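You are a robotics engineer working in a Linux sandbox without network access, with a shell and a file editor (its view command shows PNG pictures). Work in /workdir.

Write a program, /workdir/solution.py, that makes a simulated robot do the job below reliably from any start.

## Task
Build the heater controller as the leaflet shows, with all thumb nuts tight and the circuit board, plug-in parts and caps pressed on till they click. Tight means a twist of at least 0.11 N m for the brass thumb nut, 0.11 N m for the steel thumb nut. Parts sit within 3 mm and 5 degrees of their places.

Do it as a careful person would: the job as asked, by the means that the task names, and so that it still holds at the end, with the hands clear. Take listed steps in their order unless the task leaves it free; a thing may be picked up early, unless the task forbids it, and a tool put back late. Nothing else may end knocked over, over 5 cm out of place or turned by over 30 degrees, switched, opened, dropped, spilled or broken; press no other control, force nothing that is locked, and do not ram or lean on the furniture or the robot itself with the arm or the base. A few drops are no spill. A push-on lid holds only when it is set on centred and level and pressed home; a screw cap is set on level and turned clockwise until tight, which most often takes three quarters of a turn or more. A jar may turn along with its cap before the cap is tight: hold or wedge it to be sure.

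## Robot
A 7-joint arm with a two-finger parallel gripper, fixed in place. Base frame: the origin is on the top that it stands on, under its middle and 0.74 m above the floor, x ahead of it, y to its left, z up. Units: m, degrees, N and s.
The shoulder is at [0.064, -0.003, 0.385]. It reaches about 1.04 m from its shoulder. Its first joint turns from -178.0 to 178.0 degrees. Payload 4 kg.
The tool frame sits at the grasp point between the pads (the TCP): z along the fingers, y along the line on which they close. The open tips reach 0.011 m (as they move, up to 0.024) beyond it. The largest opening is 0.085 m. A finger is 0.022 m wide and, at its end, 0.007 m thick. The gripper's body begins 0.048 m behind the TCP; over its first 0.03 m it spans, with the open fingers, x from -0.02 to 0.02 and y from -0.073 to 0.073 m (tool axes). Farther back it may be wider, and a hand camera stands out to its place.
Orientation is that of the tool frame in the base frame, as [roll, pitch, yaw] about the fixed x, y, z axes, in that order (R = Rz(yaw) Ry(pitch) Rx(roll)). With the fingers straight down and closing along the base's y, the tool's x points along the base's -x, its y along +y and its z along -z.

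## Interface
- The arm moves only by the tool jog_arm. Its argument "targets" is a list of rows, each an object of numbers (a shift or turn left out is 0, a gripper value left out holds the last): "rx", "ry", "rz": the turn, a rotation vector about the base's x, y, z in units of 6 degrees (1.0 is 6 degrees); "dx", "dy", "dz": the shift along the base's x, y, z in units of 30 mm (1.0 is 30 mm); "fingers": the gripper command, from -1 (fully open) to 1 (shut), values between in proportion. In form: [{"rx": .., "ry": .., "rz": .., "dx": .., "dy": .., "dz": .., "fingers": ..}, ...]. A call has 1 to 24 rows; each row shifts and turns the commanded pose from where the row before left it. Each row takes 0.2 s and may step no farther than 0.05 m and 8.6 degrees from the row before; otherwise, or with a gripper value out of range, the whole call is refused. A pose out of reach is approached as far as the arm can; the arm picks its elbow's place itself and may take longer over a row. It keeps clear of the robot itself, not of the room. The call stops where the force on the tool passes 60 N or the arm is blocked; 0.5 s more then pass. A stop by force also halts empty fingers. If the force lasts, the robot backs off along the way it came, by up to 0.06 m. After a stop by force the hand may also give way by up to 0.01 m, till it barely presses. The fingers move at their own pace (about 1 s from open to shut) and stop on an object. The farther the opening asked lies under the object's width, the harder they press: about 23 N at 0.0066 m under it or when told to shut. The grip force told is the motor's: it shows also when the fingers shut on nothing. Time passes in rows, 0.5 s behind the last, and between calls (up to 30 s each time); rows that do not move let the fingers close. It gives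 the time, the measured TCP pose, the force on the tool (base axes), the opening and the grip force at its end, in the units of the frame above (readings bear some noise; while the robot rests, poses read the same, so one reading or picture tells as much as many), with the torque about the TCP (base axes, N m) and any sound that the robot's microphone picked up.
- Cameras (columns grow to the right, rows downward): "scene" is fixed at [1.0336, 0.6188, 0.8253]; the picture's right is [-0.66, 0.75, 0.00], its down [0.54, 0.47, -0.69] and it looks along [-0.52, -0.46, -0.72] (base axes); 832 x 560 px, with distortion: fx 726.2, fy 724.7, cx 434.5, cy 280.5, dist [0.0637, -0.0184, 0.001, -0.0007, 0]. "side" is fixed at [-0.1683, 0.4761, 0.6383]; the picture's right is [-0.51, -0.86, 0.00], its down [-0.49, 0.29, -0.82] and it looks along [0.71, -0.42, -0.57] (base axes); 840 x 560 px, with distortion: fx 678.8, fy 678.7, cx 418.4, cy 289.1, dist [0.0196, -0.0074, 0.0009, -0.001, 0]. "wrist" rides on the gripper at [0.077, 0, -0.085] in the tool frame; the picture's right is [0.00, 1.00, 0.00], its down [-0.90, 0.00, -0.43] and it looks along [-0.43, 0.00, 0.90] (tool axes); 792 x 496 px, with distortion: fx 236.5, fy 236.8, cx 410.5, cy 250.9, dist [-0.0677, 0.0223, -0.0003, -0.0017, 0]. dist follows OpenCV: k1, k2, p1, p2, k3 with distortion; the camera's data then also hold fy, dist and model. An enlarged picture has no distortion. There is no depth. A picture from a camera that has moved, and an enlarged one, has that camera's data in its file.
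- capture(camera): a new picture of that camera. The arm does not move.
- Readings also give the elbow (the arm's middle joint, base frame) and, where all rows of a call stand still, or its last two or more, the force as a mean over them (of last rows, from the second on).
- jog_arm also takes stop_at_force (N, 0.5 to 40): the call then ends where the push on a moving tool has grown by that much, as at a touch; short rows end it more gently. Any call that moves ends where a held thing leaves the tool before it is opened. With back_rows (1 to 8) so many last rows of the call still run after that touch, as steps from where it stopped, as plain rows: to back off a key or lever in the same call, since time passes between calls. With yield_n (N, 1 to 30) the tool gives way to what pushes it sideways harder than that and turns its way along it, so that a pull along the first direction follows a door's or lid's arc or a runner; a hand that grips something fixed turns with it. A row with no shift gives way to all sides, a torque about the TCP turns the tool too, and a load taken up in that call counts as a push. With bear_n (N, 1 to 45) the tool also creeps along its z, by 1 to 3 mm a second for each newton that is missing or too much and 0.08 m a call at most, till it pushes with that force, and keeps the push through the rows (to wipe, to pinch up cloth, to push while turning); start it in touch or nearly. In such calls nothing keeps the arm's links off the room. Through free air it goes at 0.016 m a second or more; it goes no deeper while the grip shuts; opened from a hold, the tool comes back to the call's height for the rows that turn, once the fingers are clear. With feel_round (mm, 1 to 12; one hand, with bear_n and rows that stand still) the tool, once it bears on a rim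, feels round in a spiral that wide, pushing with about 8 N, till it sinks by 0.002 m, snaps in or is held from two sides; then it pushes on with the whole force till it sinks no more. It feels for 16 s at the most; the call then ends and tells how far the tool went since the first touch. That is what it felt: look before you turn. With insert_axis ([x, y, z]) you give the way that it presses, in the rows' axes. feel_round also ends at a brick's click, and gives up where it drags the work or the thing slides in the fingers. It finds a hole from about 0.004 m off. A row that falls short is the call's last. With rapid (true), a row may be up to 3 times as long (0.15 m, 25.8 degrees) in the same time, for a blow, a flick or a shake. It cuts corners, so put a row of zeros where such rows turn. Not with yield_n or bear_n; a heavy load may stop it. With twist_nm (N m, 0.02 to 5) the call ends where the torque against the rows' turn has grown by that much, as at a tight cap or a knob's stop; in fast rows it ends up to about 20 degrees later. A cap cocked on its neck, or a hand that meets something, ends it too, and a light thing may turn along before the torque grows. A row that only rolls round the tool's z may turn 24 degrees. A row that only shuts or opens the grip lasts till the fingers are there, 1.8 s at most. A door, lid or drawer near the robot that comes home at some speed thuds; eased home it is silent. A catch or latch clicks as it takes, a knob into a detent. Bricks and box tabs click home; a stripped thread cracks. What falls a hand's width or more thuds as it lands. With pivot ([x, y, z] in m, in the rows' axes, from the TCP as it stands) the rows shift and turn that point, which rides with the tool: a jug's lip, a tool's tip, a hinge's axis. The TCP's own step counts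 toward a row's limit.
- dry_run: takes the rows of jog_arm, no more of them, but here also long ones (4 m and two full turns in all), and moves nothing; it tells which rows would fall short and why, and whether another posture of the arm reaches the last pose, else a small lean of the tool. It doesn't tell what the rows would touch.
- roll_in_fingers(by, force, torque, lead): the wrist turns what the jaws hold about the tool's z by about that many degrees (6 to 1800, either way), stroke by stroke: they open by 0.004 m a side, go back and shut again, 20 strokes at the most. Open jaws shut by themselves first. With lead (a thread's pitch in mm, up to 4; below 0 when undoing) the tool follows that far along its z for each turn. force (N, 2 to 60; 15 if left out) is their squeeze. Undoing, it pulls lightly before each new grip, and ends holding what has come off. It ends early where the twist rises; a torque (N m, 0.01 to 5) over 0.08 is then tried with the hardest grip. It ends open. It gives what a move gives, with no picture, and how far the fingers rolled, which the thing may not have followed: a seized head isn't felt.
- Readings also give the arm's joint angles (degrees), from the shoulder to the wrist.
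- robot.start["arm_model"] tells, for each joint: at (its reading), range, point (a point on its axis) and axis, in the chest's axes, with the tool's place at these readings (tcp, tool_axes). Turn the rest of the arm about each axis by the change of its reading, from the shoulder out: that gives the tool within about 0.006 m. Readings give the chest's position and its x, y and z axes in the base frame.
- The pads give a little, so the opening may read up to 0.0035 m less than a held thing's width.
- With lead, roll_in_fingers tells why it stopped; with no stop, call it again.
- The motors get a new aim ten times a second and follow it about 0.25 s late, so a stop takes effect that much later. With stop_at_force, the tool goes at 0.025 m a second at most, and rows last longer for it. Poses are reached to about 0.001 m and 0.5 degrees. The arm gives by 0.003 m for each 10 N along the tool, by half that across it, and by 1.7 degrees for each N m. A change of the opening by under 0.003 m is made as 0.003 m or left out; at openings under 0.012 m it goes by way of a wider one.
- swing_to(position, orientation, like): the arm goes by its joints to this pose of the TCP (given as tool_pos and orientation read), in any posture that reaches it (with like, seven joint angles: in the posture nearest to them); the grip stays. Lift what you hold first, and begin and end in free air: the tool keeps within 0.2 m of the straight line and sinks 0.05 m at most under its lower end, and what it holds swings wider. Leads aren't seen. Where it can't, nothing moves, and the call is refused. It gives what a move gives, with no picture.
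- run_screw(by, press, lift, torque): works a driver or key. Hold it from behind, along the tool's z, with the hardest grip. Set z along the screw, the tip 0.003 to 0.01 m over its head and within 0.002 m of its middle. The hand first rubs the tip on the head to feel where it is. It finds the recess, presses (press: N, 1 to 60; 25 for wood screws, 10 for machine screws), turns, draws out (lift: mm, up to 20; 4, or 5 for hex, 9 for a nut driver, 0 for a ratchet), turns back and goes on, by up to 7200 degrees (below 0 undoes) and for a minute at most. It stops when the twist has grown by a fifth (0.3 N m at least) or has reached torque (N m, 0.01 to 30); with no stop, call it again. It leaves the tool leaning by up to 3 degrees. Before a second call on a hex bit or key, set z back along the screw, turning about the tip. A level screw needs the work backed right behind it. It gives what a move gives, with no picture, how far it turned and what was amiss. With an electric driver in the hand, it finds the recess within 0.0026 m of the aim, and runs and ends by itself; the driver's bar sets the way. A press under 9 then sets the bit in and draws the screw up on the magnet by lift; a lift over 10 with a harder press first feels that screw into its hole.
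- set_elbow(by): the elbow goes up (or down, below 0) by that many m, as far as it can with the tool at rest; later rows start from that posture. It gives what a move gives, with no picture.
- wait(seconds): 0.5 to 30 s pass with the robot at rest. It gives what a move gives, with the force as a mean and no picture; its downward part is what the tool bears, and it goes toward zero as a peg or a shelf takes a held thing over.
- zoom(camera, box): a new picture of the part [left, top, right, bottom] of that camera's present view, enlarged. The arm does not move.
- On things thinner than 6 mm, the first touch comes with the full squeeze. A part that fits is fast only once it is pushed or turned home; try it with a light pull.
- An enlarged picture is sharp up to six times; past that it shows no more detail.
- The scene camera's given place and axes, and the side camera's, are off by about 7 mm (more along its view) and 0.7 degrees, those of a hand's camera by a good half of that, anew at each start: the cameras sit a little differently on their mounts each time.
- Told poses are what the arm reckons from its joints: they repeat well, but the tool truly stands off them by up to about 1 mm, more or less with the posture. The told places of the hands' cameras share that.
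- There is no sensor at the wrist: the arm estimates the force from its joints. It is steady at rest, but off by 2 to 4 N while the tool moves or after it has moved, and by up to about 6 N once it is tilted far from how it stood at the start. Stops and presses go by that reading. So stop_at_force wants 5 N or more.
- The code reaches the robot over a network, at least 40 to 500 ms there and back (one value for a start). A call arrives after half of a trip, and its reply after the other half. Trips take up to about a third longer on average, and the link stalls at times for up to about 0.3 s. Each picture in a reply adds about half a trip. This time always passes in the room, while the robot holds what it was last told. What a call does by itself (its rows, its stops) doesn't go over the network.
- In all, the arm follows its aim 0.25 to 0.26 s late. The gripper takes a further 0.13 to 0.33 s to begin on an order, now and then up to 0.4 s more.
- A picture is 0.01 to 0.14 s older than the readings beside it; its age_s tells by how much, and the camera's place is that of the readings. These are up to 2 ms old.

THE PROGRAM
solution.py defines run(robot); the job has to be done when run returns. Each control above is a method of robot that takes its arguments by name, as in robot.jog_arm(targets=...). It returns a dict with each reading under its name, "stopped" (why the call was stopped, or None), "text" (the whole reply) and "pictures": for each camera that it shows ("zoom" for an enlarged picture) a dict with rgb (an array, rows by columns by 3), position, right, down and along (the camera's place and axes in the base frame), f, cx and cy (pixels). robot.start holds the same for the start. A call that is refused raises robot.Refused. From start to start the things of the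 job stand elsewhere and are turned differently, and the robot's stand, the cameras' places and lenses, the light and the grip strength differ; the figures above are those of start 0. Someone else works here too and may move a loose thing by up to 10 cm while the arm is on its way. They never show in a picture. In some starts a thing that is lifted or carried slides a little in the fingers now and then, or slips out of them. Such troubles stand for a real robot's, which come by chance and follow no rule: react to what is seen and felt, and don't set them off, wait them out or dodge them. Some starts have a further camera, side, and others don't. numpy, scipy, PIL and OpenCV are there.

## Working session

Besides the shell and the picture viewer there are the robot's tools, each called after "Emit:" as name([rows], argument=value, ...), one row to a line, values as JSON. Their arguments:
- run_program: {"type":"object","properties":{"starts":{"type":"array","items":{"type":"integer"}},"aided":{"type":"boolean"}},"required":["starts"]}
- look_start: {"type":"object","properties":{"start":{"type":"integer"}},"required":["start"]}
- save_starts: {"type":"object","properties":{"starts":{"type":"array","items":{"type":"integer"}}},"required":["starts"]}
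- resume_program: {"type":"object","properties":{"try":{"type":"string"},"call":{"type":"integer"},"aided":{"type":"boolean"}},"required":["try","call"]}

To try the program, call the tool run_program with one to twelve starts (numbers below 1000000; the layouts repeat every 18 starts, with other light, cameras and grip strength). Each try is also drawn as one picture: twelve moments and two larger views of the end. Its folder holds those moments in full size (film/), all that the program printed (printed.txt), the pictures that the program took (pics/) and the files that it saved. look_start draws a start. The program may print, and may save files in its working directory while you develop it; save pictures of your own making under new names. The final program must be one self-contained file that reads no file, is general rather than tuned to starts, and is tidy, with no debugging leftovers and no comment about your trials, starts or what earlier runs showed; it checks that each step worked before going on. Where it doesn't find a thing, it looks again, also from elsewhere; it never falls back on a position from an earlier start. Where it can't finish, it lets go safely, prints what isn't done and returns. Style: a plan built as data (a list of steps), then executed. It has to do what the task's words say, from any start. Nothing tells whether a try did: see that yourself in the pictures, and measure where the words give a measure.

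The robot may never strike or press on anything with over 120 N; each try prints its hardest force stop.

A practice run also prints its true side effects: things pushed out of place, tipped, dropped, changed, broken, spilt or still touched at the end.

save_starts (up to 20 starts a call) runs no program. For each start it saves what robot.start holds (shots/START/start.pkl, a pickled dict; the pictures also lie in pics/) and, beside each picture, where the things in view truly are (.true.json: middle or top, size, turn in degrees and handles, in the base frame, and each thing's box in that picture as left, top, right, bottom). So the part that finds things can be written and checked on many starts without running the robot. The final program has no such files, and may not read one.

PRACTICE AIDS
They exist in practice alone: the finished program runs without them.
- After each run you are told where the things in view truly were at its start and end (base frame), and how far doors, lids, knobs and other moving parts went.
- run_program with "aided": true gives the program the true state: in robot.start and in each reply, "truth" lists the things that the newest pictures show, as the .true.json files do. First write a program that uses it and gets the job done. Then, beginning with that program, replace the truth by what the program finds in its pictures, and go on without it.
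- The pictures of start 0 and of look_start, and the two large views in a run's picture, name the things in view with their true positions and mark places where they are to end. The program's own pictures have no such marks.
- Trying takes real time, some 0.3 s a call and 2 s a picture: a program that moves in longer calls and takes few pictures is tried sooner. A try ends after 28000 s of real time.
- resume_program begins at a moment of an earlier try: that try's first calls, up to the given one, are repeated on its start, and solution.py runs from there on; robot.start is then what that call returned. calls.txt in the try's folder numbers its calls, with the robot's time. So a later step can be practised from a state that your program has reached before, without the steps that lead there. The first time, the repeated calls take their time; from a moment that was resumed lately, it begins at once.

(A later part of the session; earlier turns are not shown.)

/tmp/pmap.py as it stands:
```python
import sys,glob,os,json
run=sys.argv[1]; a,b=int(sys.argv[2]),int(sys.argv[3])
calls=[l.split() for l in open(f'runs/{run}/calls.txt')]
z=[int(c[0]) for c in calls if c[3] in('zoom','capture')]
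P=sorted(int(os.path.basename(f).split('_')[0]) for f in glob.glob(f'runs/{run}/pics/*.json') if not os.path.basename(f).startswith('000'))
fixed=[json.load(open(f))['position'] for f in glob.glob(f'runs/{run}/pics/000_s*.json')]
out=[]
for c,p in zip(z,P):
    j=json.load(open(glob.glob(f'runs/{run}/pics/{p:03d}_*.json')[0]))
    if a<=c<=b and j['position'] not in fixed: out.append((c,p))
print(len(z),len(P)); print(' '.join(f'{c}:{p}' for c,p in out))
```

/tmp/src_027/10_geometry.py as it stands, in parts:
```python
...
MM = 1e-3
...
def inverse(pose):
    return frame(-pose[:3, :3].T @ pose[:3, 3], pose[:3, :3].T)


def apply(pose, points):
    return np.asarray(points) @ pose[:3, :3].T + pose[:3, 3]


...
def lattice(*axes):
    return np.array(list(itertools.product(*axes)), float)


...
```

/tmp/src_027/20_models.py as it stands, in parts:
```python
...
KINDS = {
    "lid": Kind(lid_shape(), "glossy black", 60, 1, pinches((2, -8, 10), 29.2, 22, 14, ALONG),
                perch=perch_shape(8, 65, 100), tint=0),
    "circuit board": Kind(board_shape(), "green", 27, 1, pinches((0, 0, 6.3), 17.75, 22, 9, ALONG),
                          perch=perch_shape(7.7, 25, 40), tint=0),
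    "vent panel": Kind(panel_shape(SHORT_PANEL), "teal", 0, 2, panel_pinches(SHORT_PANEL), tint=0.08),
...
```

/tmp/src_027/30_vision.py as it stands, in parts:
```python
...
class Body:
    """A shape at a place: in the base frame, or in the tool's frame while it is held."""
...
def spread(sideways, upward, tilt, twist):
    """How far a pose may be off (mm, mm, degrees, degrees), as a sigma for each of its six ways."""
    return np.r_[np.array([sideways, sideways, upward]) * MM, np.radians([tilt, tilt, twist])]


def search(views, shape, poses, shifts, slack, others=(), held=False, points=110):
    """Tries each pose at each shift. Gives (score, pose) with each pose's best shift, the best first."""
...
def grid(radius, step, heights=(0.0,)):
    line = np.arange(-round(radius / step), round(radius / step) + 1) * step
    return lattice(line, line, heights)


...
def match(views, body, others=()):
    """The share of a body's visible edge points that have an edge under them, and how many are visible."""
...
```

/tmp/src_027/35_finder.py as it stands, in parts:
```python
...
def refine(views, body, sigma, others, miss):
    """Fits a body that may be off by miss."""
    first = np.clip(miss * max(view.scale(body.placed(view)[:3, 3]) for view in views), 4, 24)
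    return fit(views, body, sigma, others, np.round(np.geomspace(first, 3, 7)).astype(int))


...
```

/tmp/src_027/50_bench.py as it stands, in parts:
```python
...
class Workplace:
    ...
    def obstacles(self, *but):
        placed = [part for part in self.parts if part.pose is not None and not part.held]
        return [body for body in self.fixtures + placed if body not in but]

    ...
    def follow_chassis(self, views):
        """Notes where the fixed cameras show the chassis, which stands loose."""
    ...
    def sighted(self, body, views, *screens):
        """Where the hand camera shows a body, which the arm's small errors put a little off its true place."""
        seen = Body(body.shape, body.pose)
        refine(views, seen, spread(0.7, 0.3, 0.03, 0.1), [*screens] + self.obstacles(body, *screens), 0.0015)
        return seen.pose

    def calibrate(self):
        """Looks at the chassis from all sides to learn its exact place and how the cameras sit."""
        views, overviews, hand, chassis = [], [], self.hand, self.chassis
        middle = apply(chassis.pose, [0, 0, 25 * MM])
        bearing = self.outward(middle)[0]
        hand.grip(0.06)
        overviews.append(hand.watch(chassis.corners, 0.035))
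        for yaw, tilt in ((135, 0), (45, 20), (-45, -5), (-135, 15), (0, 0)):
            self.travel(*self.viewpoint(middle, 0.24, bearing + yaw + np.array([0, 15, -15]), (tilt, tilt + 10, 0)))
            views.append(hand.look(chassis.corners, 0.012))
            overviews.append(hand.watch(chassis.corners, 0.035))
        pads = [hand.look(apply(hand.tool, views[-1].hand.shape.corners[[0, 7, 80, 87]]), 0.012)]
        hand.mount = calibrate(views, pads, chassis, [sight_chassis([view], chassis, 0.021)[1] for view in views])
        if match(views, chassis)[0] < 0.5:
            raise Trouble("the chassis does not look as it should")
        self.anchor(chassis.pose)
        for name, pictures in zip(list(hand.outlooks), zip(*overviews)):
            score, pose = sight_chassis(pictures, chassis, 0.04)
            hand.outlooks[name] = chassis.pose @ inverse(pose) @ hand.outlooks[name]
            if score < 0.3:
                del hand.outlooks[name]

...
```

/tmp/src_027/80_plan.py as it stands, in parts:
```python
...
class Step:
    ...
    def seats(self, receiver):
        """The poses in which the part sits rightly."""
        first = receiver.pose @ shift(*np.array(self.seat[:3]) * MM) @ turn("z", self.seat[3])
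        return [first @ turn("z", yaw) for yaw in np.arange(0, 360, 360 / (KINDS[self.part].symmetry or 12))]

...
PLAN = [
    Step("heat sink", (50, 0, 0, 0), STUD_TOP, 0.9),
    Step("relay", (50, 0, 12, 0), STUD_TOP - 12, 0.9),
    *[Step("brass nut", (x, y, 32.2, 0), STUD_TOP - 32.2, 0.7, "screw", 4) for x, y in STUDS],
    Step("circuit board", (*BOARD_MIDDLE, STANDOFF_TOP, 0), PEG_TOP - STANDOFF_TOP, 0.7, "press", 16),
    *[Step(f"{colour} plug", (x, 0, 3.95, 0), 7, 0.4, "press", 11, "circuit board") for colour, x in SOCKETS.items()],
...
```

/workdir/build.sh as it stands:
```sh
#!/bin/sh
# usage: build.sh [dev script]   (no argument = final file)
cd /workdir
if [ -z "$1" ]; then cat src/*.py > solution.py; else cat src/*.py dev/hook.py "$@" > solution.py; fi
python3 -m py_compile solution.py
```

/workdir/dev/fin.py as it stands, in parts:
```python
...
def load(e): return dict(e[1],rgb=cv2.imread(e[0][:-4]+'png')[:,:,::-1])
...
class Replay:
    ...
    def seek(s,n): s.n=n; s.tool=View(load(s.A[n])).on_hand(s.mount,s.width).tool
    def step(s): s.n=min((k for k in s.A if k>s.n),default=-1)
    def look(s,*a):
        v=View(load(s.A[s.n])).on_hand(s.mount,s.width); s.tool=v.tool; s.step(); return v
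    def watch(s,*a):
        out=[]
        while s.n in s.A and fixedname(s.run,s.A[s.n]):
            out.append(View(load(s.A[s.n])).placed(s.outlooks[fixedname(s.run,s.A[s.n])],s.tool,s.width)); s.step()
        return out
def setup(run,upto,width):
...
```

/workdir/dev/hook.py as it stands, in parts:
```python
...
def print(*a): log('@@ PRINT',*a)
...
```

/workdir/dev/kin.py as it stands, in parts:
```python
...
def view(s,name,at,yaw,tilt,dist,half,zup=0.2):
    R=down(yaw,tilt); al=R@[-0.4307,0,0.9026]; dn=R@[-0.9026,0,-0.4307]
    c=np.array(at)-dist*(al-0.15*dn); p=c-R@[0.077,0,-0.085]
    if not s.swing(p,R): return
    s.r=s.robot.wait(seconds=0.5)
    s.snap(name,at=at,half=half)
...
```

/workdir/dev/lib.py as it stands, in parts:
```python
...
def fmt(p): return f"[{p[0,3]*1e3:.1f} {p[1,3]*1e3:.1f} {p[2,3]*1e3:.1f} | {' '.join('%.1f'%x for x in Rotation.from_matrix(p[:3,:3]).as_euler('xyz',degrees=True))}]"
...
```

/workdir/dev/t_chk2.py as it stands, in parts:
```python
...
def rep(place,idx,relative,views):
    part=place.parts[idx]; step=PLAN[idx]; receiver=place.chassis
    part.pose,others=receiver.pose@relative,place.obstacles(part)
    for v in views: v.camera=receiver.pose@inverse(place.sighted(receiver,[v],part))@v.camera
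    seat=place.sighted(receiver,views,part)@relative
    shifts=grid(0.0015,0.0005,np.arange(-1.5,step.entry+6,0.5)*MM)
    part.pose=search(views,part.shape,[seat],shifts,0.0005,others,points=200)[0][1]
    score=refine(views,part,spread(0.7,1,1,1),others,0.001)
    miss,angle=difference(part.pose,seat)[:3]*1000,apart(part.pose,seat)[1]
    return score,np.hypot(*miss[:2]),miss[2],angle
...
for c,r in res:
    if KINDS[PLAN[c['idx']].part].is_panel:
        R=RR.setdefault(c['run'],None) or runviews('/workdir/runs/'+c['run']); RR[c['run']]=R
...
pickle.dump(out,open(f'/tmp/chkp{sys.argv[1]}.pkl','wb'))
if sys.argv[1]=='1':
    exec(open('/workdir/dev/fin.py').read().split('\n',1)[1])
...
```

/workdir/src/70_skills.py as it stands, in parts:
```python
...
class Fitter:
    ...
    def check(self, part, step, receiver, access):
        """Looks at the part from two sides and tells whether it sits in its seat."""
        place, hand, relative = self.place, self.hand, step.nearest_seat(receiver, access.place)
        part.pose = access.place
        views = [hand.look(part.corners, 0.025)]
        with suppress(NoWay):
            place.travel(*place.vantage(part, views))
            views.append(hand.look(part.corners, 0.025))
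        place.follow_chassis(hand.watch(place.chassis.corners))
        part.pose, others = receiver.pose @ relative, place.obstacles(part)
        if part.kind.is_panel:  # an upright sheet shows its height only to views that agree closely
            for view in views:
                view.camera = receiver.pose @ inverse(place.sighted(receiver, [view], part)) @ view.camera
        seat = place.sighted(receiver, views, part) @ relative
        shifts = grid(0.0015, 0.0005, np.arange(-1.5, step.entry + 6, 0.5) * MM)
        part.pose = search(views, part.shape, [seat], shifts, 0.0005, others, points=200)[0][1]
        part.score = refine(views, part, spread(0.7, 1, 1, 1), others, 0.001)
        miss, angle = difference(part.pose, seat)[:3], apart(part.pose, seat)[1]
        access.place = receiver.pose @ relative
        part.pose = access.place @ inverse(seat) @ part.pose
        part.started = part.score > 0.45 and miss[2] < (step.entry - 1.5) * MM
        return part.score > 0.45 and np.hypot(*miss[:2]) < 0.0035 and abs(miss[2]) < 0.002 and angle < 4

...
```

View /tmp/sheet.png

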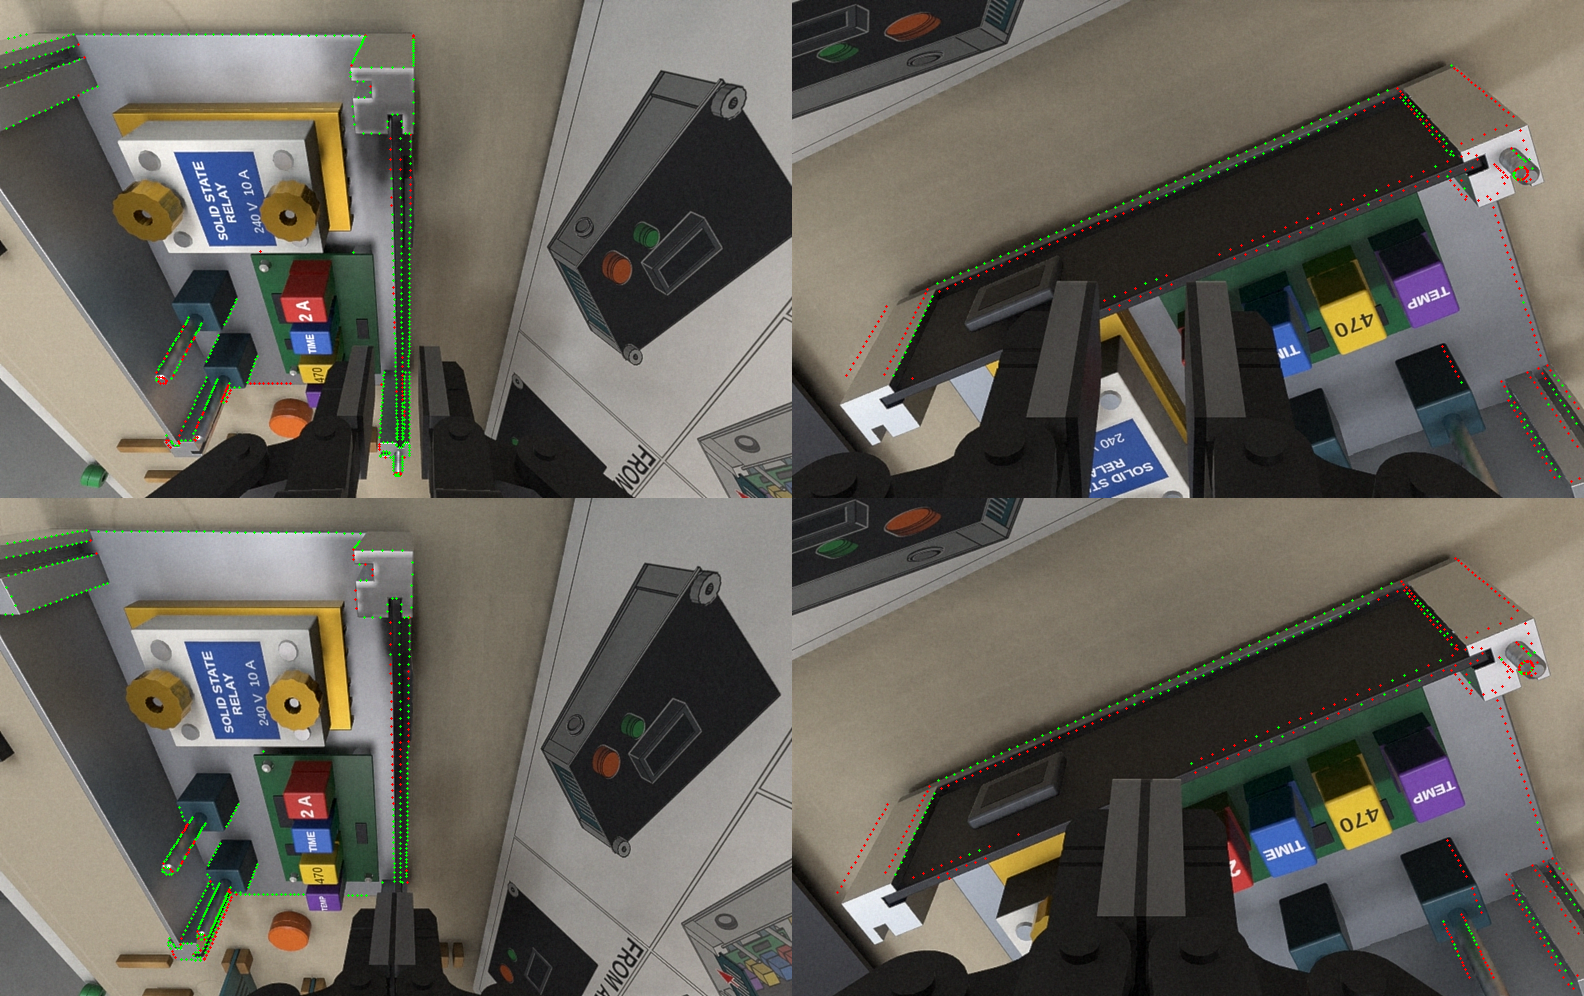

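```bash
cd /workdir; export OMP_NUM_THREADS=1 OPENBLAS_NUM_THREADS=1
grep -n "^def spread" -A6 src/*.py; grep -n "^def refine" -A32 src/30_vision.py;  grep -n "^def sight_chassis" -A22 src/*.py
cat > /tmp/t.py <<'E'
exec(open('/workdir/dev/fin.py').read())
run='028_start118'; ims=[]
for k,w,a,b in ((10,0.015,998,1001),(10,0.0,1010,1012),(10,0.015,1051,1054),(12,0.015,1149,1152),(12,0.0,1161,1164)):
    hand,place,f=setup(run,k,w); part=place.parts[k]; step=PLAN[k]; receiver=place.chassis
    hand.seek(a); views=[hand.look()]; hand.seek(b); views.append(hand.look()); place.follow_chassis(hand.watch())
    part.pose=step.seats(receiver)[0]; others=[part]+place.obstacles(part,receiver)
    for v,n in zip(views,(a,b)):
        best=[]
        for _,p in search([v],receiver.shape,[receiver.pose],lattice(*[np.arange(-6,6.1,1.0)*MM]*3),0.001,others,points=200)[:4]:
            B=Body(receiver.shape,p); sc=refine([v],B,spread(2,1,0.3,0.5),others,0.001); best.append((sc,B.pose))
        sc,p=max(best,key=lambda x:x[0]); print(n,'%.2f'%sc,fmt(inverse(receiver.pose)@p),'eye',np.round(apply(inverse(receiver.pose),v.eye)*1000),hand.A[n][1].get('age_s'))
E
python3 /tmp/t.py; python3 /tmp/pmap.py 028_start118 990 1020 | head -40
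```

```text
src/30_vision.py:145:def spread(sideways, upward, tilt, twist):
src/30_vision.py-146-    """How far a pose may be off (mm, mm, degrees, degrees), as a sigma for each of its six ways."""
src/30_vision.py-147-    return np.r_[np.array([sideways, sideways, upward]) * MM, np.radians([tilt, tilt, twist])]
src/30_vision.py-148-
src/30_vision.py-149-
src/30_vision.py-150-def search(views, shape, poses, shifts, slack, others=(), held=False, points=110):
src/30_vision.py-151-    """Tries each pose at each shift. Gives (score, pose) with each pose's best shift, the best first."""
src/30_vision.py:226:def sight_chassis(views, chassis, reach):
src/30_vision.py-227-    """Where the chassis shows to cameras whose places are not yet well known: (score, pose)."""
src/30_vision.py-228-    turned = [chassis.pose @ turn("z", more) for more in np.arange(-2.5, 3)]
src/30_vision.py-229-    seen = Body(chassis.shape, search(views, chassis.shape, turned, grid(reach, 0.0015), 0.002, points=200)[0][1])
src/30_vision.py-230-    fit(views, seen, spread(3, 3, 1, 1))
src/30_vision.py-231-    return fit(views, seen, spread(10, 10, 1, 1), reaches=(4, 3, 3)), seen.pose
src/30_vision.py-232-
src/30_vision.py-233-
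src/30_vision.py-234-def calibrate(views, finger_views, chassis, seen):
src/30_vision.py-235-    """Finds how the hand camera really sits, from the chassis as each view has seen it and from the pads."""
src/30_vision.py-236-    anchor = chassis.pose
src/30_vision.py-237-
src/30_vision.py-238-    def disagreement(step):
src/30_vision.py-239-        correction, pose = nudged(MOUNT, step[:6]) @ inverse(MOUNT), nudged(anchor, step[6:])
src/30_vision.py-240-        misses = [difference(view.tool @ correction @ inverse(view.tool) @ each, pose) / spread(0.3, 0.6, 0.3, 0.1)
src/30_vision.py-241-                  for view, each in zip(views, seen)]
src/30_vision.py-242-        return np.concatenate(misses + [step / np.r_[spread(4, 4, 0.5, 0.5), spread(20, 2, 0.15, 5)]])
src/30_vision.py-243-
src/30_vision.py-244-    step = least_squares(disagreement, np.zeros(12), x_scale=1e-3, loss="soft_l1").x
src/30_vision.py-245-    mount, chassis.pose = nudged(MOUNT, step[:6]), nudged(anchor, step[6:])
src/30_vision.py-246-    sigma = np.r_[spread(4, 4, 0.5, 0.5), spread(20, 2, 0.03, 5), np.tile(spread(0.04, 0.04, 0.01, 0.01), len(views))]
src/30_vision.py-247-    slips = np.zeros((len(views), 6))
src/30_vision.py-248-    for round_, reach in enumerate((8, 8, 6, 6, 6, 4, 3, 3)):
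998 0.78 [-0.9 -0.6 0.6 | 0.4 0.0 -0.1] eye [117. -65. 167.] 0.025
1001 0.83 [-1.7 0.7 0.5 | -0.1 -0.3 0.0] eye [ -48. -155.  226.] 0.033
1010 0.81 [-1.0 -0.2 0.7 | 0.2 0.0 -0.1] eye [109. -65. 189.] 0.028
1012 0.84 [-1.8 0.8 0.5 | -0.1 -0.3 -0.0] eye [ -47. -156.  225.] 0.02
1051 0.83 [-1.1 -0.4 0.5 | 0.1 0.0 -0.0] eye [ 78. -64. 188.] 0.014
1054 0.83 [0.2 0.5 0.2 | -0.0 0.1 -0.0] eye [-60.  29. 225.] 0.03
1149 0.86 [0.4 1.2 0.1 | 0.2 0.4 -0.1] eye [-87. 105. 176.] 0.016
1152 0.90 [-0.8 1.1 0.4 | 0.2 0.1 0.0] eye [ -1. -42. 210.] 0.021
1161 0.89 [0.3 1.2 0.0 | 0.0 0.3 -0.0] eye [-87.  99. 200.] 0.039
1164 0.89 [-0.4 0.7 0.4 | 0.2 0.0 -0.0] eye [ -1. -44. 210.] 0.045
610 610
991:1046 996:1051 999:1054 1004:1059 1006:1061 1010:1066 1015:1071 1020:1076
```

```bash
cd /workdir; sed -n 150,225p src/30_vision.py; grep -n "^def refine" -A12 src/35_finder.py; python3 - <<'E'
import re,glob,collections,numpy as np
S=collections.defaultdict(list)
for f in sorted(glob.glob('/workdir/runs/02[137]_*/log.txt')):
    cur=None;n=0
    for l in open(f):
        if m:=re.match(r'#(\d+)',l): n=int(m[1])
        if m:=re.match(r'#### STATE \d+ begin (.*)',l): cur=m[1]
        if m:=re.match(r'   fit\[sighted\] \S+ (\S+) moved \[(\S+) (\S+)',l): S[cur].append((float(m[1]),np.hypot(float(m[2]),float(m[3])),f.split('/')[-2],n))
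for k,v in S.items():
    a=np.array([x[:2] for x in v]); print(k.ljust(22),len(v),np.round(np.percentile(a[:,0],[0,2,10,50]),2),np.round(np.percentile(a[:,1],[50,90,100]),2),[(x[0],x[2][:3]+x[2][9:],x[3]) for x in sorted(v)[:3]])
E
```

```text
def search(views, shape, poses, shifts, slack, others=(), held=False, points=110):
    """Tries each pose at each shift. Gives (score, pose) with each pose's best shift, the best first."""
    results = []
    for pose in poses:
        total, count = np.zeros(len(shifts)), 0
        for view in views:
            body = Body(shape, pose, held)
            places, _, normals = view.edges(body, others, stride=max(1, len(shape.edges) // (2 * points)))
            local = np.float32((places - view.eye) @ view.camera[:3, :3]).T[:, None]
            steps = np.float32((shifts @ view.tool[:3, :3].T if held else shifts) @ view.camera[:3, :3]).T[:, :, None]
            x, y, depth = local + steps
            u, v = (np.clip(np.int32(view.f * each / depth + float(centre + 0.5)), 0, size - 1)
                    for each, centre, size in zip((x, y), view.centre, view.size))
            ways = np.round(np.arctan2(normals[:, 1], normals[:, 0]) * View.WAYS / np.pi).astype(int) % View.WAYS
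            maps = view.evidence(int(np.clip(2 * round(slack * view.scale(body.placed(view)[:3, 3]) / 2), 2, 12)))
            total += maps.take((ways * view.size[1] + v) * view.size[0] + u).sum(1) / 255
            count += len(places)
        results.append((total.max() / (count + 12 * len(views)), shift(*shifts[total.argmax()]) @ pose))
    return sorted(results, key=lambda result: -result[0])


def grid(radius, step, heights=(0.0,)):
    line = np.arange(-round(radius / step), round(radius / step) + 1) * step
    return lattice(line, line, heights)


def edge_equations(view, body, others, reach):
    """Each seen edge point's miss in pixels, and its gradient against a shift of the point."""
    points, pixels, normals = view.edges(body, others)
    if not len(points):
        return points, points, np.zeros(0), 0
    offsets, found = view.nearest_edges(pixels, normals, reach)
    local = (points - view.eye) @ view.camera[:3, :3]
    slope = np.column_stack([normals, -np.sum(normals * local[:, :2], 1) / local[:, 2]]) * view.f / local[:, 2:]
    return points[found], (slope @ view.camera[:3, :3].T)[found], offsets[found], len(points)


def lever(points, gradients, pose, outer):
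    """Gradients against a nudge of pose, whose outer frame stands at outer."""
    return np.hstack([gradients @ outer[:3, :3], np.cross(points - (outer @ pose)[:3, 3], gradients) @ outer[:3, :3]])


def solve(rows, misses, drift, sigma, width):
    """A robust least-squares step that also pulls back towards the first guess."""
    step, prior = np.zeros(len(sigma)), 1.5 ** 2 / sigma ** 2
    for _ in range(5):
        weights = 1 / (1 + ((misses - rows @ step) / width) ** 2)
        step = np.linalg.solve(rows.T @ (rows * weights[:, None]) + np.diag(prior),
                               rows.T @ (weights * misses) - prior * drift)
    return step


def match(views, body, others=()):
    """The share of a body's visible edge points that have an edge under them, and how many are visible."""
    hits = total = 0
    for view in views:
        _, _, misses, count = edge_equations(view, body, others, 3)
        allowed = np.clip(0.3 * MM * view.scale(body.placed(view)[:3, 3]), 1.0, 2.5)
        hits, total = hits + np.sum(np.abs(misses) < allowed), total + count
    return hits / (total + 8), total


def fit(views, body, sigma, others=(), reaches=(10, 8, 6, 4, 3, 3), anchor=None):
    """Moves the body's pose onto the edges in the pictures and tells how well it matches."""
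    anchor = body.pose if anchor is None else anchor
    for reach in reaches:
        rows, misses = [], []
        for view in views:
            points, gradients, miss, _ = edge_equations(view, body, others, reach)
            rows.append(lever(points, gradients, body.pose, view.tool if body.held else IDENTITY))
            misses.append(miss)
        step = solve(np.vstack(rows), np.concatenate(misses), difference(body.pose, anchor), sigma, reach / 4)
        body.pose = nudged(body.pose, step)
    return match(views, body, others)[0]


135:def refine(views, body, sigma, others, miss):
136-    """Fits a body that may be off by miss."""
137-    first = np.clip(miss * max(view.scale(body.placed(view)[:3, 3]) for view in views), 4, 24)
138-    return fit(views, body, sigma, others, np.round(np.geomspace(first, 3, 7)).astype(int))
139-
140-
141-def recognise(views, kind, spot, levels, others, thorough=True):
142-    """Finds how a part of this kind lies near the spot, on one of these levels: (score, pose)."""
143-    eye = min((view.eye for view in views), key=lambda eye: np.linalg.norm(eye[:2] - spot[:2]))
144-    step, reach = np.clip(0.17 / kind.shape.radius, 3, 15), 0.006 + 0.3 * kind.shape.radius
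145-    rests = distinct([turn("z", yaw) @ turn(*rest) for rest in kind.rests for yaw in np.arange(0, 360, step)],
146-                     kind.symmetry, step / 2)
147-    poses = [standing_at(kind, rotation, spot, level, eye) for level in levels for rotation in rests]
heat sink              85 [0.55 0.6  0.72 0.82] [0.2  0.43 0.6 ] [(0.55, '027114', 81), (0.59, '0218', 69), (0.61, '027108', 101)]
relay                  83 [0.57 0.63 0.7  0.79] [0.22 0.41 0.81] [(0.57, '027114', 117), (0.62, '02313', 126), (0.63, '0213', 113)]
brass nut              174 [0.54 0.64 0.73 0.86] [0.22 0.42 0.62] [(0.54, '02312', 147), (0.58, '027108', 203), (0.61, '02311', 233)]
circuit board          89 [0.62 0.69 0.75 0.84] [0.25 0.64 1.  ] [(0.62, '0213', 253), (0.69, '027108', 290), (0.69, '02312', 230)]
red plug               123 [0.8  0.85 0.9  0.93] [0.19 0.39 0.67] [(0.8, '02315', 419), (0.83, '027108', 355), (0.85, '0213', 356)]
blue plug              116 [0.7  0.78 0.85 0.9 ] [0.21 0.42 0.7 ] [(0.7, '0212', 430), (0.77, '0212', 435), (0.78, '0219', 486)]
yellow plug            126 [0.65 0.76 0.83 0.89] [0.27 0.48 1.06] [(0.65, '02310', 510), (0.73, '0211', 503), (0.75, '0211', 508)]
purple plug            120 [0.63 0.69 0.78 0.88] [0.21 0.47 1.69] [(0.63, '027110', 631), (0.68, '0217', 587), (0.69, '027115', 563)]
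silver panel           124 [0.61 0.65 0.67 0.74] [0.38 0.78 1.29] [(0.61, '027108', 579), (0.64, '027108', 609), (0.65, '027115', 596)]
black panel            121 [0.59 0.61 0.65 0.71] [0.27 0.62 0.87] [(0.59, '027108', 658), (0.61, '0210', 982), (0.61, '0217', 968)]
vent panel             582 [0.61 0.64 0.71 0.79] [0.5  0.95 1.68] [(0.61, '027113', 764), (0.61, '027108', 739), (0.61, '0217', 1146)]
lid                    102 [0. 0. 0. 0.] [0.  0.3 1.2] [(0.0, '0210', 1205), (0.0, '0210', 1210), (0.0, '0210', 1215)]
steel nut              172 [0.   0.1  0.39 0.7 ] [0.37 0.77 1.42] [(0.0, '0211', 1082), (0.0, '0211', 1087), (0.0, '0211', 1092)]
green cap              100 [0.32 0.37 0.56 0.69] [0.3  0.69 1.28] [(0.32, '0210', 1520), (0.35, '0210', 1544), (0.37, '0210', 1538)]
orange cap             90 [0.   0.   0.31 0.62] [0.31 0.74 1.19] [(0.0, '0210', 1641), (0.0, '02312', 1030), (0.0, '027111', 1154)]
```

```bash
cd /workdir; export OMP_NUM_THREADS=1 OPENBLAS_NUM_THREADS=1
python3 - <<'E'
p='src/70_skills.py'; s=open(p).read()
old='''                view.camera = receiver.pose @ inverse(place.sighted(receiver, [view], part)) @ view.camera
        seat'''
new='''                place.register(view)
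        seat'''
assert old in s; s=s.replace(old,new); open(p,'w').write(s)
p='src/50_bench.py'; s=open(p).read()
old='''    def calibrate(self):
'''
new='''    def register(self, view):
        """Moves a view of the hand camera so that it shows the chassis exactly in its known place."""
        shape, pose, others = self.chassis.shape, self.chassis.pose, self.obstacles(self.chassis)
        seen = Body(shape, search([view], shape, [pose], grid(0.0025, 0.0005), 0.0005, others, points=200)[0][1])
        refine([view], seen, spread(0.7, 0.4, 0.05, 0.1), others, 0.001)
        view.camera = pose @ inverse(seen.pose) @ view.camera

    def calibrate(self):
'''
assert s.count(old)==1; s=s.replace(old,new); open(p,'w').write(s)
p='dev/t_chk2.py'; s=open(p).read()
s=s.replace("for v in views: v.camera=receiver.pose@inverse(place.sighted(receiver,[v],part))@v.camera","for v in views: place.register(v)")
s=s.replace("if KINDS[PLAN[c['idx']].part].is_panel:","if KINDS[PLAN[c['idx']].part].is_panel and c['run']!='021_start0':")
open(p,'w').write(s)
E
(timeout 570 python3 dev/t_chk2.py 0 & timeout 570 python3 dev/t_chk2.py 1; wait) 2>&1 | tail -20; python3 - <<'E'
import pickle,numpy as np,collections
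res=pickle.load(open('/tmp/chkp0.pkl','rb'))+pickle.load(open('/tmp/chkp1.pkl','rb'))
print(collections.Counter((c['run'],c['idx'],c['ok']) for c,r in res if r[0][0]<0.45 or abs(r[0][2])>4))
bad={c['run'] for c,r in res if r[0][0]<0.45}
a=np.array([r for c,r in res if c['run'] not in bad and c['ok']])
for m in range(3):
    x=a[:,m]; print(m,len(x),'score min/5%%/med %.2f %.2f %.2f'%tuple(np.percentile(x[:,0],[0,5,50])),'xy max %.1f'%x[:,1].max(),'z mean %.2f sd %.2f min %.1f max %.1f'%(x[:,2].mean(),x[:,2].std(),x[:,2].min(),x[:,2].max()),'ang max %.1f'%x[:,3].max())
E
```

```text
10 998 0 [0.8  0.78 1.1  0.97]
10 1010 0 [0.81 2.3  0.81 1.05]
10 1051 0 [0.84 1.77 0.35 0.3 ]
12 1149 0 [0.84 1.08 0.74 0.27]
12 1149 1 [0.84 1.08 0.74 0.27]
12 1161 0 [0.87 1.09 0.44 0.27]
12 1161 1 [0.87 1.09 0.44 0.27]
Counter({('021_start9', 9, True): 8, ('021_start8', 9, True): 7, ('021_start7', 9, True): 7, ('021_start3', 9, True): 5})
0 77 score min/5%/med 0.73 0.79 0.87 xy max 2.1 z mean 0.60 sd 0.56 min -2.0 max 1.6 ang max 2.0
1 77 score min/5%/med 0.77 0.80 0.89 xy max 2.2 z mean 0.66 sd 0.33 min -0.8 max 1.5 ang max 2.0
2 77 score min/5%/med 0.77 0.80 0.89 xy max 2.1 z mean 0.59 sd 0.31 min -0.8 max 1.4 ang max 2.0
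```

```bash
cd /workdir; export OMP_NUM_THREADS=1 OPENBLAS_NUM_THREADS=1
sed -e "s/ and c\['run'\]!='021_start0'/ and not c['ok'] and c['views'][0]<1230/" -e "s#/tmp/chkp#/tmp/chkq#" -e "s/if sys.argv\[1\]=='1':/print([np.round(r[2],1).tolist() for c,r in out])\nif 0:/" dev/t_chk2.py > /tmp/t2.py; python3 /tmp/t2.py 0; python3 /tmp/t2.py 1
./build.sh; awk 'length>120' solution.py | wc -l; python3 -m pyflakes solution.py 2>&1 | head; wc solution.py; diff /tmp/final_028.py solution.py; rm -rf /tmp/src_029; cp -r src /tmp/src_029; cp solution.py /tmp/final_029.py; md5sum solution.py
```

```text
[[0.3, 2.1, 14.3, 0.9], [0.3, 1.0, 5.9, 0.5], [0.3, 1.4, 5.5, 0.3], [0.3, 1.0, 6.0, 0.7], [0.3, 1.4, 5.3, 0.5], [0.3, 1.5, 5.4, 0.4], [0.3, 1.1, 5.5, 0.9], [0.3, 1.4, 5.8, 0.8], [0.4, 1.2, 5.4, 0.6], [0.3, 0.9, 5.8, 0.3], [0.3, 0.7, 18.1, 0.7]]
[]
0
python3.13: No module named pyflakes
  2421  15613 128411 solution.py
1477a1478,1484
>     def register(self, view):
>         """Moves a view of the hand camera so that it shows the chassis exactly in its known place."""
>         shape, pose, others = self.chassis.shape, self.chassis.pose, self.obstacles(self.chassis)
>         seen = Body(shape, search([view], shape, [pose], grid(0.0025, 0.0005), 0.0005, others, points=200)[0][1])
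>         refine([view], seen, spread(0.7, 0.4, 0.05, 0.1), others, 0.001)
>         view.camera = pose @ inverse(seen.pose) @ view.camera
> 
2063c2070,2071
<         hand, before, firm = self.hand, part.pose, np.r_[np.array([1.0, 0.2, 0.3]) * MM, np.radians([0.5, 2.0, 0.5])]
---
>         hand, before = self.hand, part.pose
>         firm = np.r_[np.array([1.0, 0.05 if part.kind.is_small else 0.2, 0.3]) * MM, np.radians([0.5, 2.0, 0.5])]
2068c2076,2077
<         score = refine(views, part, firm, [], 0.002)
---
>         screens = self.place.riders if overviews else []
>         score = refine(views, part, firm, screens, 0.002)
2075c2084
<         scores = [refine(views, body, firm / 2, [], 0.001) for body in bodies]
---
>         scores = [refine(views, body, firm / 2, screens, 0.001) for body in bodies]
2295a2305,2307
>         if part.kind.is_panel:  # an upright sheet shows its height only to views that agree closely
>             for view in views:
>                 place.register(view)
00720ea22e0b2019113dde1db3dfbda0  solution.py
```

Emit:
run_program(starts=[124,125,126,127,128,129,130,131])

```text
start 124: the program ran to its end; ended at 2494 s after 1047 calls; force stops 0; side effects: none; picture: runs/029_start124/film.png
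truly, at the start (base frame, m): gold heat sink middle [0.924, 0.136, 0.017], turned 127.0 degrees; white relay middle [0.823, 0.155, 0.021], turned 114.0 degrees; silver socket panel middle [0.337, -0.001, 0.036], turned -180.0 degrees; black mains panel middle [0.337, -0.059, 0.036], turned -180.0 degrees; teal vent panel middle [0.357, 0.106, 0.036], turned -180.0 degrees; teal vent panel middle [0.317, 0.053, 0.036], turned -180.0 degrees; black controller lid middle [0.81, 0.005, 0.027], turned -180.0 degrees; brass thumb nut middle [0.507, 0.168, 0.017], turned 157.0 degrees; brass thumb nut middle [0.239, 0.253, 0.008], turned 4.0 degrees; green circuit board middle [0.372, 0.18, 0.024], turned -180.0 degrees; red fuse middle [0.408, 0.049, 0.018], turned 14.0 degrees; blue timer module middle [0.665, 0.225, 0.018], turned 4.0 degrees; yellow capacitor middle [0.278, 0.12, 0.018], turned 116.0 degrees; purple sensor module middle [0.67, 0.142, 0.018], turned 74.0 degrees; steel thumb nut middle [0.233, -0.033, 0.017], turned -24.0 degrees; steel thumb nut middle [0.556, 0.147, 0.017], turned 77.0 degrees
truly, at the end (base frame, m): gold heat sink middle [0.623, 0.04, 0.024], turned -180.0 degrees; white relay middle [0.623, 0.04, 0.04], turned 0.0 degrees; silver socket panel middle [0.572, 0.102, 0.043], turned -180.0 degrees; black mains panel middle [0.572, -0.022, 0.043], turned 180.0 degrees; teal vent panel middle [0.663, 0.04, 0.043], turned -90.0 degrees; teal vent panel middle [0.482, 0.04, 0.043], turned 90.0 degrees; black controller lid middle [0.572, 0.04, 0.076], turned 180.0 degrees; brass thumb nut middle [0.622, 0.064, 0.056], turned -65.0 degrees; brass thumb nut middle [0.622, 0.016, 0.056], turned -10.0 degrees; green circuit board middle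 [0.542, 0.02, 0.031], turned 180.0 degrees; red fuse middle [0.574, 0.02, 0.042], turned 179.0 degrees; blue timer module middle [0.553, 0.02, 0.042], turned 180.0 degrees; yellow capacitor middle [0.532, 0.02, 0.042], turned 180.0 degrees; purple sensor module middle [0.511, 0.02, 0.042], turned -180.0 degrees; steel thumb nut middle [0.483, -0.019, 0.076], turned -85.0 degrees; steel thumb nut middle [0.661, 0.099, 0.076], turned 99.0 degrees
The heater controller is built.

start 125: the simulator could not run this start; take another

start 126: the program ran to its end; ended at 2701 s after 980 calls; force stops 0; side effects: none; picture: runs/029_start126/film.png
truly, at the start (base frame, m): gold heat sink middle [0.882, 0.109, 0.017], turned -100.0 degrees; white relay middle [0.759, 0.179, 0.021], turned 172.0 degrees; silver socket panel middle [0.287, -0.051, 0.036], turned -180.0 degrees; black mains panel middle [0.287, -0.109, 0.036], turned -180.0 degrees; teal vent panel middle [0.307, 0.056, 0.036], turned -180.0 degrees; teal vent panel middle [0.267, 0.003, 0.036], turned -180.0 degrees; black controller lid middle [0.76, -0.045, 0.027], turned -180.0 degrees; brass thumb nut middle [0.398, -0.087, 0.017], turned -86.0 degrees; brass thumb nut middle [0.281, 0.201, 0.006], turned 33.0 degrees; green circuit board middle [0.322, 0.13, 0.024], turned -180.0 degrees; red fuse middle [0.393, -0.044, 0.018], turned -136.0 degrees; blue timer module middle [0.756, 0.107, 0.018], turned -72.0 degrees; yellow capacitor middle [0.509, 0.099, 0.018], turned -100.0 degrees; purple sensor module middle [0.394, 0.127, 0.018], turned -38.0 degrees; steel thumb nut middle [0.427, 0.17, 0.017], turned 115.0 degrees; steel thumb nut middle [0.352, 0.183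, 0.017], turned 116.0 degrees
truly, at the end (base frame, m): gold heat sink middle [0.572, -0.011, 0.024], turned -1.0 degrees; white relay middle [0.572, -0.011, 0.04], turned 179.0 degrees; silver socket panel middle [0.522, 0.052, 0.043], turned 180.0 degrees; black mains panel middle [0.522, -0.073, 0.043], turned 180.0 degrees; teal vent panel middle [0.612, -0.011, 0.043], turned -90.0 degrees; teal vent panel middle [0.432, -0.01, 0.043], turned 90.0 degrees; black controller lid middle [0.522, -0.011, 0.076], turned 180.0 degrees; brass thumb nut middle [0.572, -0.035, 0.056], turned -9.0 degrees; brass thumb nut middle [0.572, 0.013, 0.056], turned 42.0 degrees; green circuit board middle [0.492, -0.03, 0.031], turned 180.0 degrees; red fuse middle [0.524, -0.031, 0.042], turned 0.0 degrees; blue timer module middle [0.503, -0.031, 0.042], turned 0.0 degrees; yellow capacitor middle [0.482, -0.03, 0.042], turned 180.0 degrees; purple sensor module middle [0.461, -0.03, 0.042], turned 180.0 degrees; steel thumb nut middle [0.611, 0.048, 0.076], turned -36.0 degrees; steel thumb nut middle [0.433, -0.069, 0.076], turned -98.0 degrees
Trouble: the blue plug has slipped out.
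The heater controller is built.

start 127: the program ran to its end; ended at 2428 s after 1000 calls; force stops 0; side effects: none; picture: runs/029_start127/film.png
truly, at the start (base frame, m): gold heat sink middle [0.883, 0.118, 0.017], turned 99.0 degrees; white relay middle [0.791, 0.113, 0.021], turned -40.0 degrees; silver socket panel middle [0.337, -0.101, 0.036], turned -180.0 degrees; black mains panel middle [0.337, -0.159, 0.036], turned -180.0 degrees; teal vent panel middle [0.357, 0.006, 0.036], turned -180.0 degrees; teal vent panel middle [0.317, -0.047, 0.036], turned -180.0 degrees; black controller lid middle [0.81, -0.095, 0.027], turned -180.0 degrees; brass thumb nut middle [0.333, 0.148, 0.008], turned -154.0 degrees; brass thumb nut middle [0.466, 0.08, 0.017], turned 163.0 degrees; green circuit board middle [0.372, 0.08, 0.024], turned -180.0 degrees; red fuse middle [0.691, 0.008, 0.018], turned 79.0 degrees; blue timer module middle [0.575, 0.125, 0.018], turned -16.0 degrees; yellow capacitor middle [0.732, 0.045, 0.018], turned -161.0 degrees; purple sensor module middle [0.598, 0.047, 0.018], turned 161.0 degrees; steel thumb nut middle [0.52, 0.046, 0.017], turned -178.0 degrees; steel thumb nut middle [0.265, 0.026, 0.017], turned 35.0 degrees
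truly, at the end (base frame, m): gold heat sink middle [0.623, -0.06, 0.024], turned 180.0 degrees; white relay middle [0.622, -0.06, 0.04], turned 0.0 degrees; silver socket panel middle [0.573, 0.002, 0.043], turned 180.0 degrees; black mains panel middle [0.573, -0.122, 0.043], turned 180.0 degrees; teal vent panel middle [0.662, -0.06, 0.043], turned 90.0 degrees; teal vent panel middle [0.482, -0.06, 0.043], turned 90.0 degrees; black controller lid middle [0.573, -0.06, 0.076], turned -180.0 degrees; brass thumb nut middle [0.622, -0.084, 0.056], turned 129.0 degrees; brass thumb nut middle [0.622, -0.036, 0.056], turned -108.0 degrees; green circuit board middle [0.542, -0.08, 0.031], turned 180.0 degrees; red fuse middle [0.574, -0.08, 0.042], turned 1.0 degrees; blue timer module middle [0.553, -0.08, 0.042], turned 179.0 degrees; yellow capacitor middle [0.532, -0.08, 0.042], turned -180.0 degrees; purple sensor module middle [0.511, -0.08, 0.042], turned 0.0 degrees; steel thumb nut middle [0.661, -0.001, 0.076], turned 43.0 degrees; steel thumb nut middle [0.483, -0.119, 0.076], turned 63.0 degrees
Trouble: the yellow plug is no longer where it was.
The heater controller is built.

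start 128: the program ran to its end; ended at 2886 s after 1108 calls; force stops 0; side effects: none; picture: runs/029_start128/film.png
truly, at the start (base frame, m): gold heat sink middle [0.861, -0.349, 0.017], turned -64.0 degrees; white relay middle [0.805, -0.244, 0.021], turned -63.0 degrees; silver socket panel middle [0.343, -0.062, 0.036], turned 135.0 degrees; black mains panel middle [0.303, -0.103, 0.036], turned 135.0 degrees; teal vent panel middle [0.433, -0.001, 0.036], turned 135.0 degrees; teal vent panel middle [0.368, -0.01, 0.036], turned 135.0 degrees; black controller lid middle [0.682, -0.392, 0.027], turned 135.0 degrees; brass thumb nut middle [0.458, 0.153, 0.017], turned 99.0 degrees; brass thumb nut middle [0.317, 0.102, 0.006], turned -173.0 degrees; green circuit board middle [0.496, 0.041, 0.024], turned 135.0 degrees; red fuse middle [0.499, -0.044, 0.018], turned -24.0 degrees; blue timer module middle [0.526, -0.024, 0.018], turned 69.0 degrees; yellow capacitor middle [0.766, -0.16, 0.018], turned 7.0 degrees; purple sensor module middle [0.641, 0.0, 0.011], turned 23.0 degrees; steel thumb nut middle [0.244, -0.11, 0.017], turned -97.0 degrees; steel thumb nut middle [0.44, 0.2, 0.008], turned 144.0 degrees
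truly, at the end (base frame, m): gold heat sink middle [0.576, -0.235, 0.024], turned -45.0 degrees; white relay middle [0.575, -0.234, 0.04], turned 135.0 degrees; silver socket panel middle [0.584, -0.155, 0.043], turned 135.0 degrees; black mains panel middle [0.496, -0.244, 0.043], turned 135.0 degrees; teal vent panel middle [0.604, -0.263, 0.043], turned -135.0 degrees; teal vent panel middle [0.476, -0.136, 0.043], turned 45.0 degrees; black controller lid middle [0.539, -0.2, 0.076], turned 135.0 degrees; brass thumb nut middle [0.592, -0.218, 0.056], turned -119.0 degrees; brass thumb nut middle [0.558, -0.252, 0.056], turned 34.0 degrees; green circuit board middle [0.504, -0.192, 0.031], turned 135.0 degrees; red fuse middle [0.526, -0.215, 0.042], turned -45.0 degrees; blue timer module middle [0.512, -0.2, 0.042], turned 135.0 degrees; yellow capacitor middle [0.497, -0.185, 0.042], turned 135.0 degrees; purple sensor module middle [0.482, -0.17, 0.042], turned -45.0 degrees; steel thumb nut middle [0.644, -0.22, 0.076], turned -118.0 degrees; steel thumb nut middle [0.435, -0.179, 0.076], turned -109.0 degrees
Trouble: the relay is no longer where it was.
Trouble: the red plug is no longer where it was.
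The heater controller is built.

start 129: the program ran to its end; ended at 2726 s after 1141 calls; force stops 0; side effects: none; picture: runs/029_start129/film.png
truly, at the start (base frame, m): gold heat sink middle [0.865, 0.164, 0.017], turned 61.0 degrees; white relay middle [0.767, 0.177, 0.021], turned -86.0 degrees; silver socket panel middle [0.287, -0.001, 0.036], turned -180.0 degrees; black mains panel middle [0.287, -0.059, 0.036], turned -180.0 degrees; teal vent panel middle [0.307, 0.106, 0.036], turned -180.0 degrees; teal vent panel middle [0.267, 0.053, 0.036], turned -180.0 degrees; black controller lid middle [0.76, 0.005, 0.027], turned -180.0 degrees; brass thumb nut middle [0.4, 0.124, 0.017], turned 37.0 degrees; brass thumb nut middle [0.256, 0.199, 0.017], turned -22.0 degrees; green circuit board middle [0.322, 0.18, 0.024], turned -180.0 degrees; red fuse middle [0.716, 0.231, 0.018], turned 35.0 degrees; blue timer module middle [0.761, 0.234, 0.018], turned 68.0 degrees; yellow capacitor middle [0.202, 0.256, 0.009], turned 113.0 degrees; purple sensor module middle [0.418, 0.254, 0.009], turned 102.0 degrees; steel thumb nut middle [0.264, -0.129, 0.017], turned 123.0 degrees; steel thumb nut middle [0.305, 0.253, 0.008], turned 176.0 degrees
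truly, at the end (base frame, m): gold heat sink middle [0.572, 0.04, 0.024], turned -180.0 degrees; white relay middle [0.573, 0.04, 0.04], turned 0.0 degrees; silver socket panel middle [0.522, 0.102, 0.043], turned 180.0 degrees; black mains panel middle [0.522, -0.022, 0.043], turned 180.0 degrees; teal vent panel middle [0.612, 0.04, 0.043], turned 90.0 degrees; teal vent panel middle [0.432, 0.04, 0.043], turned 90.0 degrees; black controller lid middle [0.523, 0.039, 0.076], turned -180.0 degrees; brass thumb nut middle [0.572, 0.064, 0.056], turned 38.0 degrees; brass thumb nut middle [0.572, 0.016, 0.056], turned -61.0 degrees; green circuit board middle [0.492, 0.02, 0.031], turned -180.0 degrees; red fuse middle [0.524, 0.02, 0.042], turned 180.0 degrees; blue timer module middle [0.503, 0.02, 0.042], turned 0.0 degrees; yellow capacitor middle [0.482, 0.02, 0.042], turned 0.0 degrees; purple sensor module middle [0.461, 0.02, 0.042], turned -180.0 degrees; steel thumb nut middle [0.433, -0.019, 0.076], turned -69.0 degrees; steel thumb nut middle [0.612, 0.099, 0.076], turned 95.0 degrees
Trouble: the place is out of reach.
The heater controller is built.

start 130: the program ran to its end; ended at 2551 s after 1046 calls; force stops 0; side effects: none; picture: runs/029_start130/film.png
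truly, at the start (base frame, m): gold heat sink middle [0.848, 0.161, 0.017], turned -13.0 degrees; white relay middle [0.747, 0.165, 0.021], turned -180.0 degrees; silver socket panel middle [0.287, -0.001, 0.036], turned -180.0 degrees; black mains panel middle [0.287, -0.059, 0.036], turned -180.0 degrees; teal vent panel middle [0.307, 0.106, 0.036], turned -180.0 degrees; teal vent panel middle [0.267, 0.053, 0.036], turned -180.0 degrees; black controller lid middle [0.76, 0.005, 0.027], turned -180.0 degrees; brass thumb nut middle [0.145, 0.203, 0.008], turned 97.0 degrees; brass thumb nut middle [0.503, 0.257, 0.008], turned -176.0 degrees; green circuit board middle [0.322, 0.18, 0.024], turned -180.0 degrees; red fuse middle [0.592, 0.151, 0.018], turned 174.0 degrees; blue timer module middle [0.703, 0.142, 0.018], turned 8.0 degrees; yellow capacitor middle [0.719, 0.229, 0.018], turned -25.0 degrees; purple sensor module middle [0.451, 0.177, 0.018], turned -75.0 degrees; steel thumb nut middle [0.511, 0.135, 0.017], turned 137.0 degrees; steel thumb nut middle [0.397, 0.042, 0.017], turned 60.0 degrees
truly, at the end (base frame, m): gold heat sink middle [0.573, 0.039, 0.024], turned 180.0 degrees; white relay middle [0.573, 0.039, 0.04], turned 180.0 degrees; silver socket panel middle [0.523, 0.102, 0.043], turned 180.0 degrees; black mains panel middle [0.522, -0.022, 0.043], turned 180.0 degrees; teal vent panel middle [0.613, 0.039, 0.043], turned 90.0 degrees; teal vent panel middle [0.433, 0.04, 0.043], turned -90.0 degrees; black controller lid middle [0.523, 0.039, 0.076], turned 180.0 degrees; brass thumb nut middle [0.573, 0.064, 0.056], turned 45.0 degrees; brass thumb nut middle [0.572, 0.016, 0.056], turned 125.0 degrees; green circuit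 board middle [0.492, 0.02, 0.031], turned 180.0 degrees; red fuse middle [0.524, 0.02, 0.042], turned 1.0 degrees; blue timer module middle [0.503, 0.02, 0.042], turned 0.0 degrees; yellow capacitor middle [0.482, 0.02, 0.042], turned 0.0 degrees; purple sensor module middle [0.461, 0.02, 0.042], turned -1.0 degrees; steel thumb nut middle [0.612, 0.098, 0.076], turned 40.0 degrees; steel thumb nut middle [0.433, -0.019, 0.076], turned -14.0 degrees
Trouble: the steel nut was not gripped.
The heater controller is built.

start 131: the program ran to its end; ended at 2802 s after 1098 calls; force stops 0; side effects: none; picture: runs/029_start131/film.png
truly, at the start (base frame, m): gold heat sink middle [0.864, 0.225, 0.017], turned -81.0 degrees; white relay middle [0.715, 0.224, 0.021], turned -86.0 degrees; silver socket panel middle [0.287, 0.099, 0.036], turned -180.0 degrees; black mains panel middle [0.287, 0.041, 0.036], turned -180.0 degrees; teal vent panel middle [0.307, 0.206, 0.036], turned -180.0 degrees; teal vent panel middle [0.267, 0.153, 0.036], turned -180.0 degrees; black controller lid middle [0.76, 0.105, 0.027], turned -180.0 degrees; brass thumb nut middle [0.175, 0.115, 0.017], turned 116.0 degrees; brass thumb nut middle [0.234, 0.239, 0.017], turned 138.0 degrees; green circuit board middle [0.322, 0.28, 0.024], turned -180.0 degrees; red fuse middle [0.814, 0.276, 0.018], turned 88.0 degrees; blue timer module middle [0.476, 0.306, 0.018], turned -154.0 degrees; yellow capacitor middle [0.259, 0.177, 0.018], turned -18.0 degrees; purple sensor module middle [0.351, 0.138, 0.018], turned 2.0 degrees; steel thumb nut middle [0.525, 0.326, 0.017], turned -116.0 degrees; steel thumb nut middle [0.404, 0.109, 0.017], turned 88.0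 degrees
truly, at the end (base frame, m): gold heat sink middle [0.572, 0.14, 0.024], turned 0.0 degrees; white relay middle [0.573, 0.141, 0.04], turned 180.0 degrees; silver socket panel middle [0.523, 0.203, 0.043], turned 180.0 degrees; black mains panel middle [0.522, 0.078, 0.043], turned -180.0 degrees; teal vent panel middle [0.612, 0.14, 0.043], turned 90.0 degrees; teal vent panel middle [0.432, 0.14, 0.043], turned -90.0 degrees; black controller lid middle [0.523, 0.14, 0.076], turned -180.0 degrees; brass thumb nut middle [0.572, 0.164, 0.056], turned 1.0 degrees; brass thumb nut middle [0.572, 0.116, 0.056], turned -179.0 degrees; green circuit board middle [0.492, 0.12, 0.031], turned 180.0 degrees; red fuse middle [0.524, 0.12, 0.042], turned 0.0 degrees; blue timer module middle [0.503, 0.12, 0.042], turned 180.0 degrees; yellow capacitor middle [0.482, 0.12, 0.042], turned -1.0 degrees; purple sensor module middle [0.461, 0.12, 0.042], turned -1.0 degrees; steel thumb nut middle [0.611, 0.199, 0.076], turned -43.0 degrees; steel thumb nut middle [0.433, 0.081, 0.076], turned -3.0 degrees
Trouble: the arm was stopped on its way (the held thing left the tool; the commanded pose is now the measured one).
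Trouble: the yellow plug is no longer where it was.
The heater controller is built.
```

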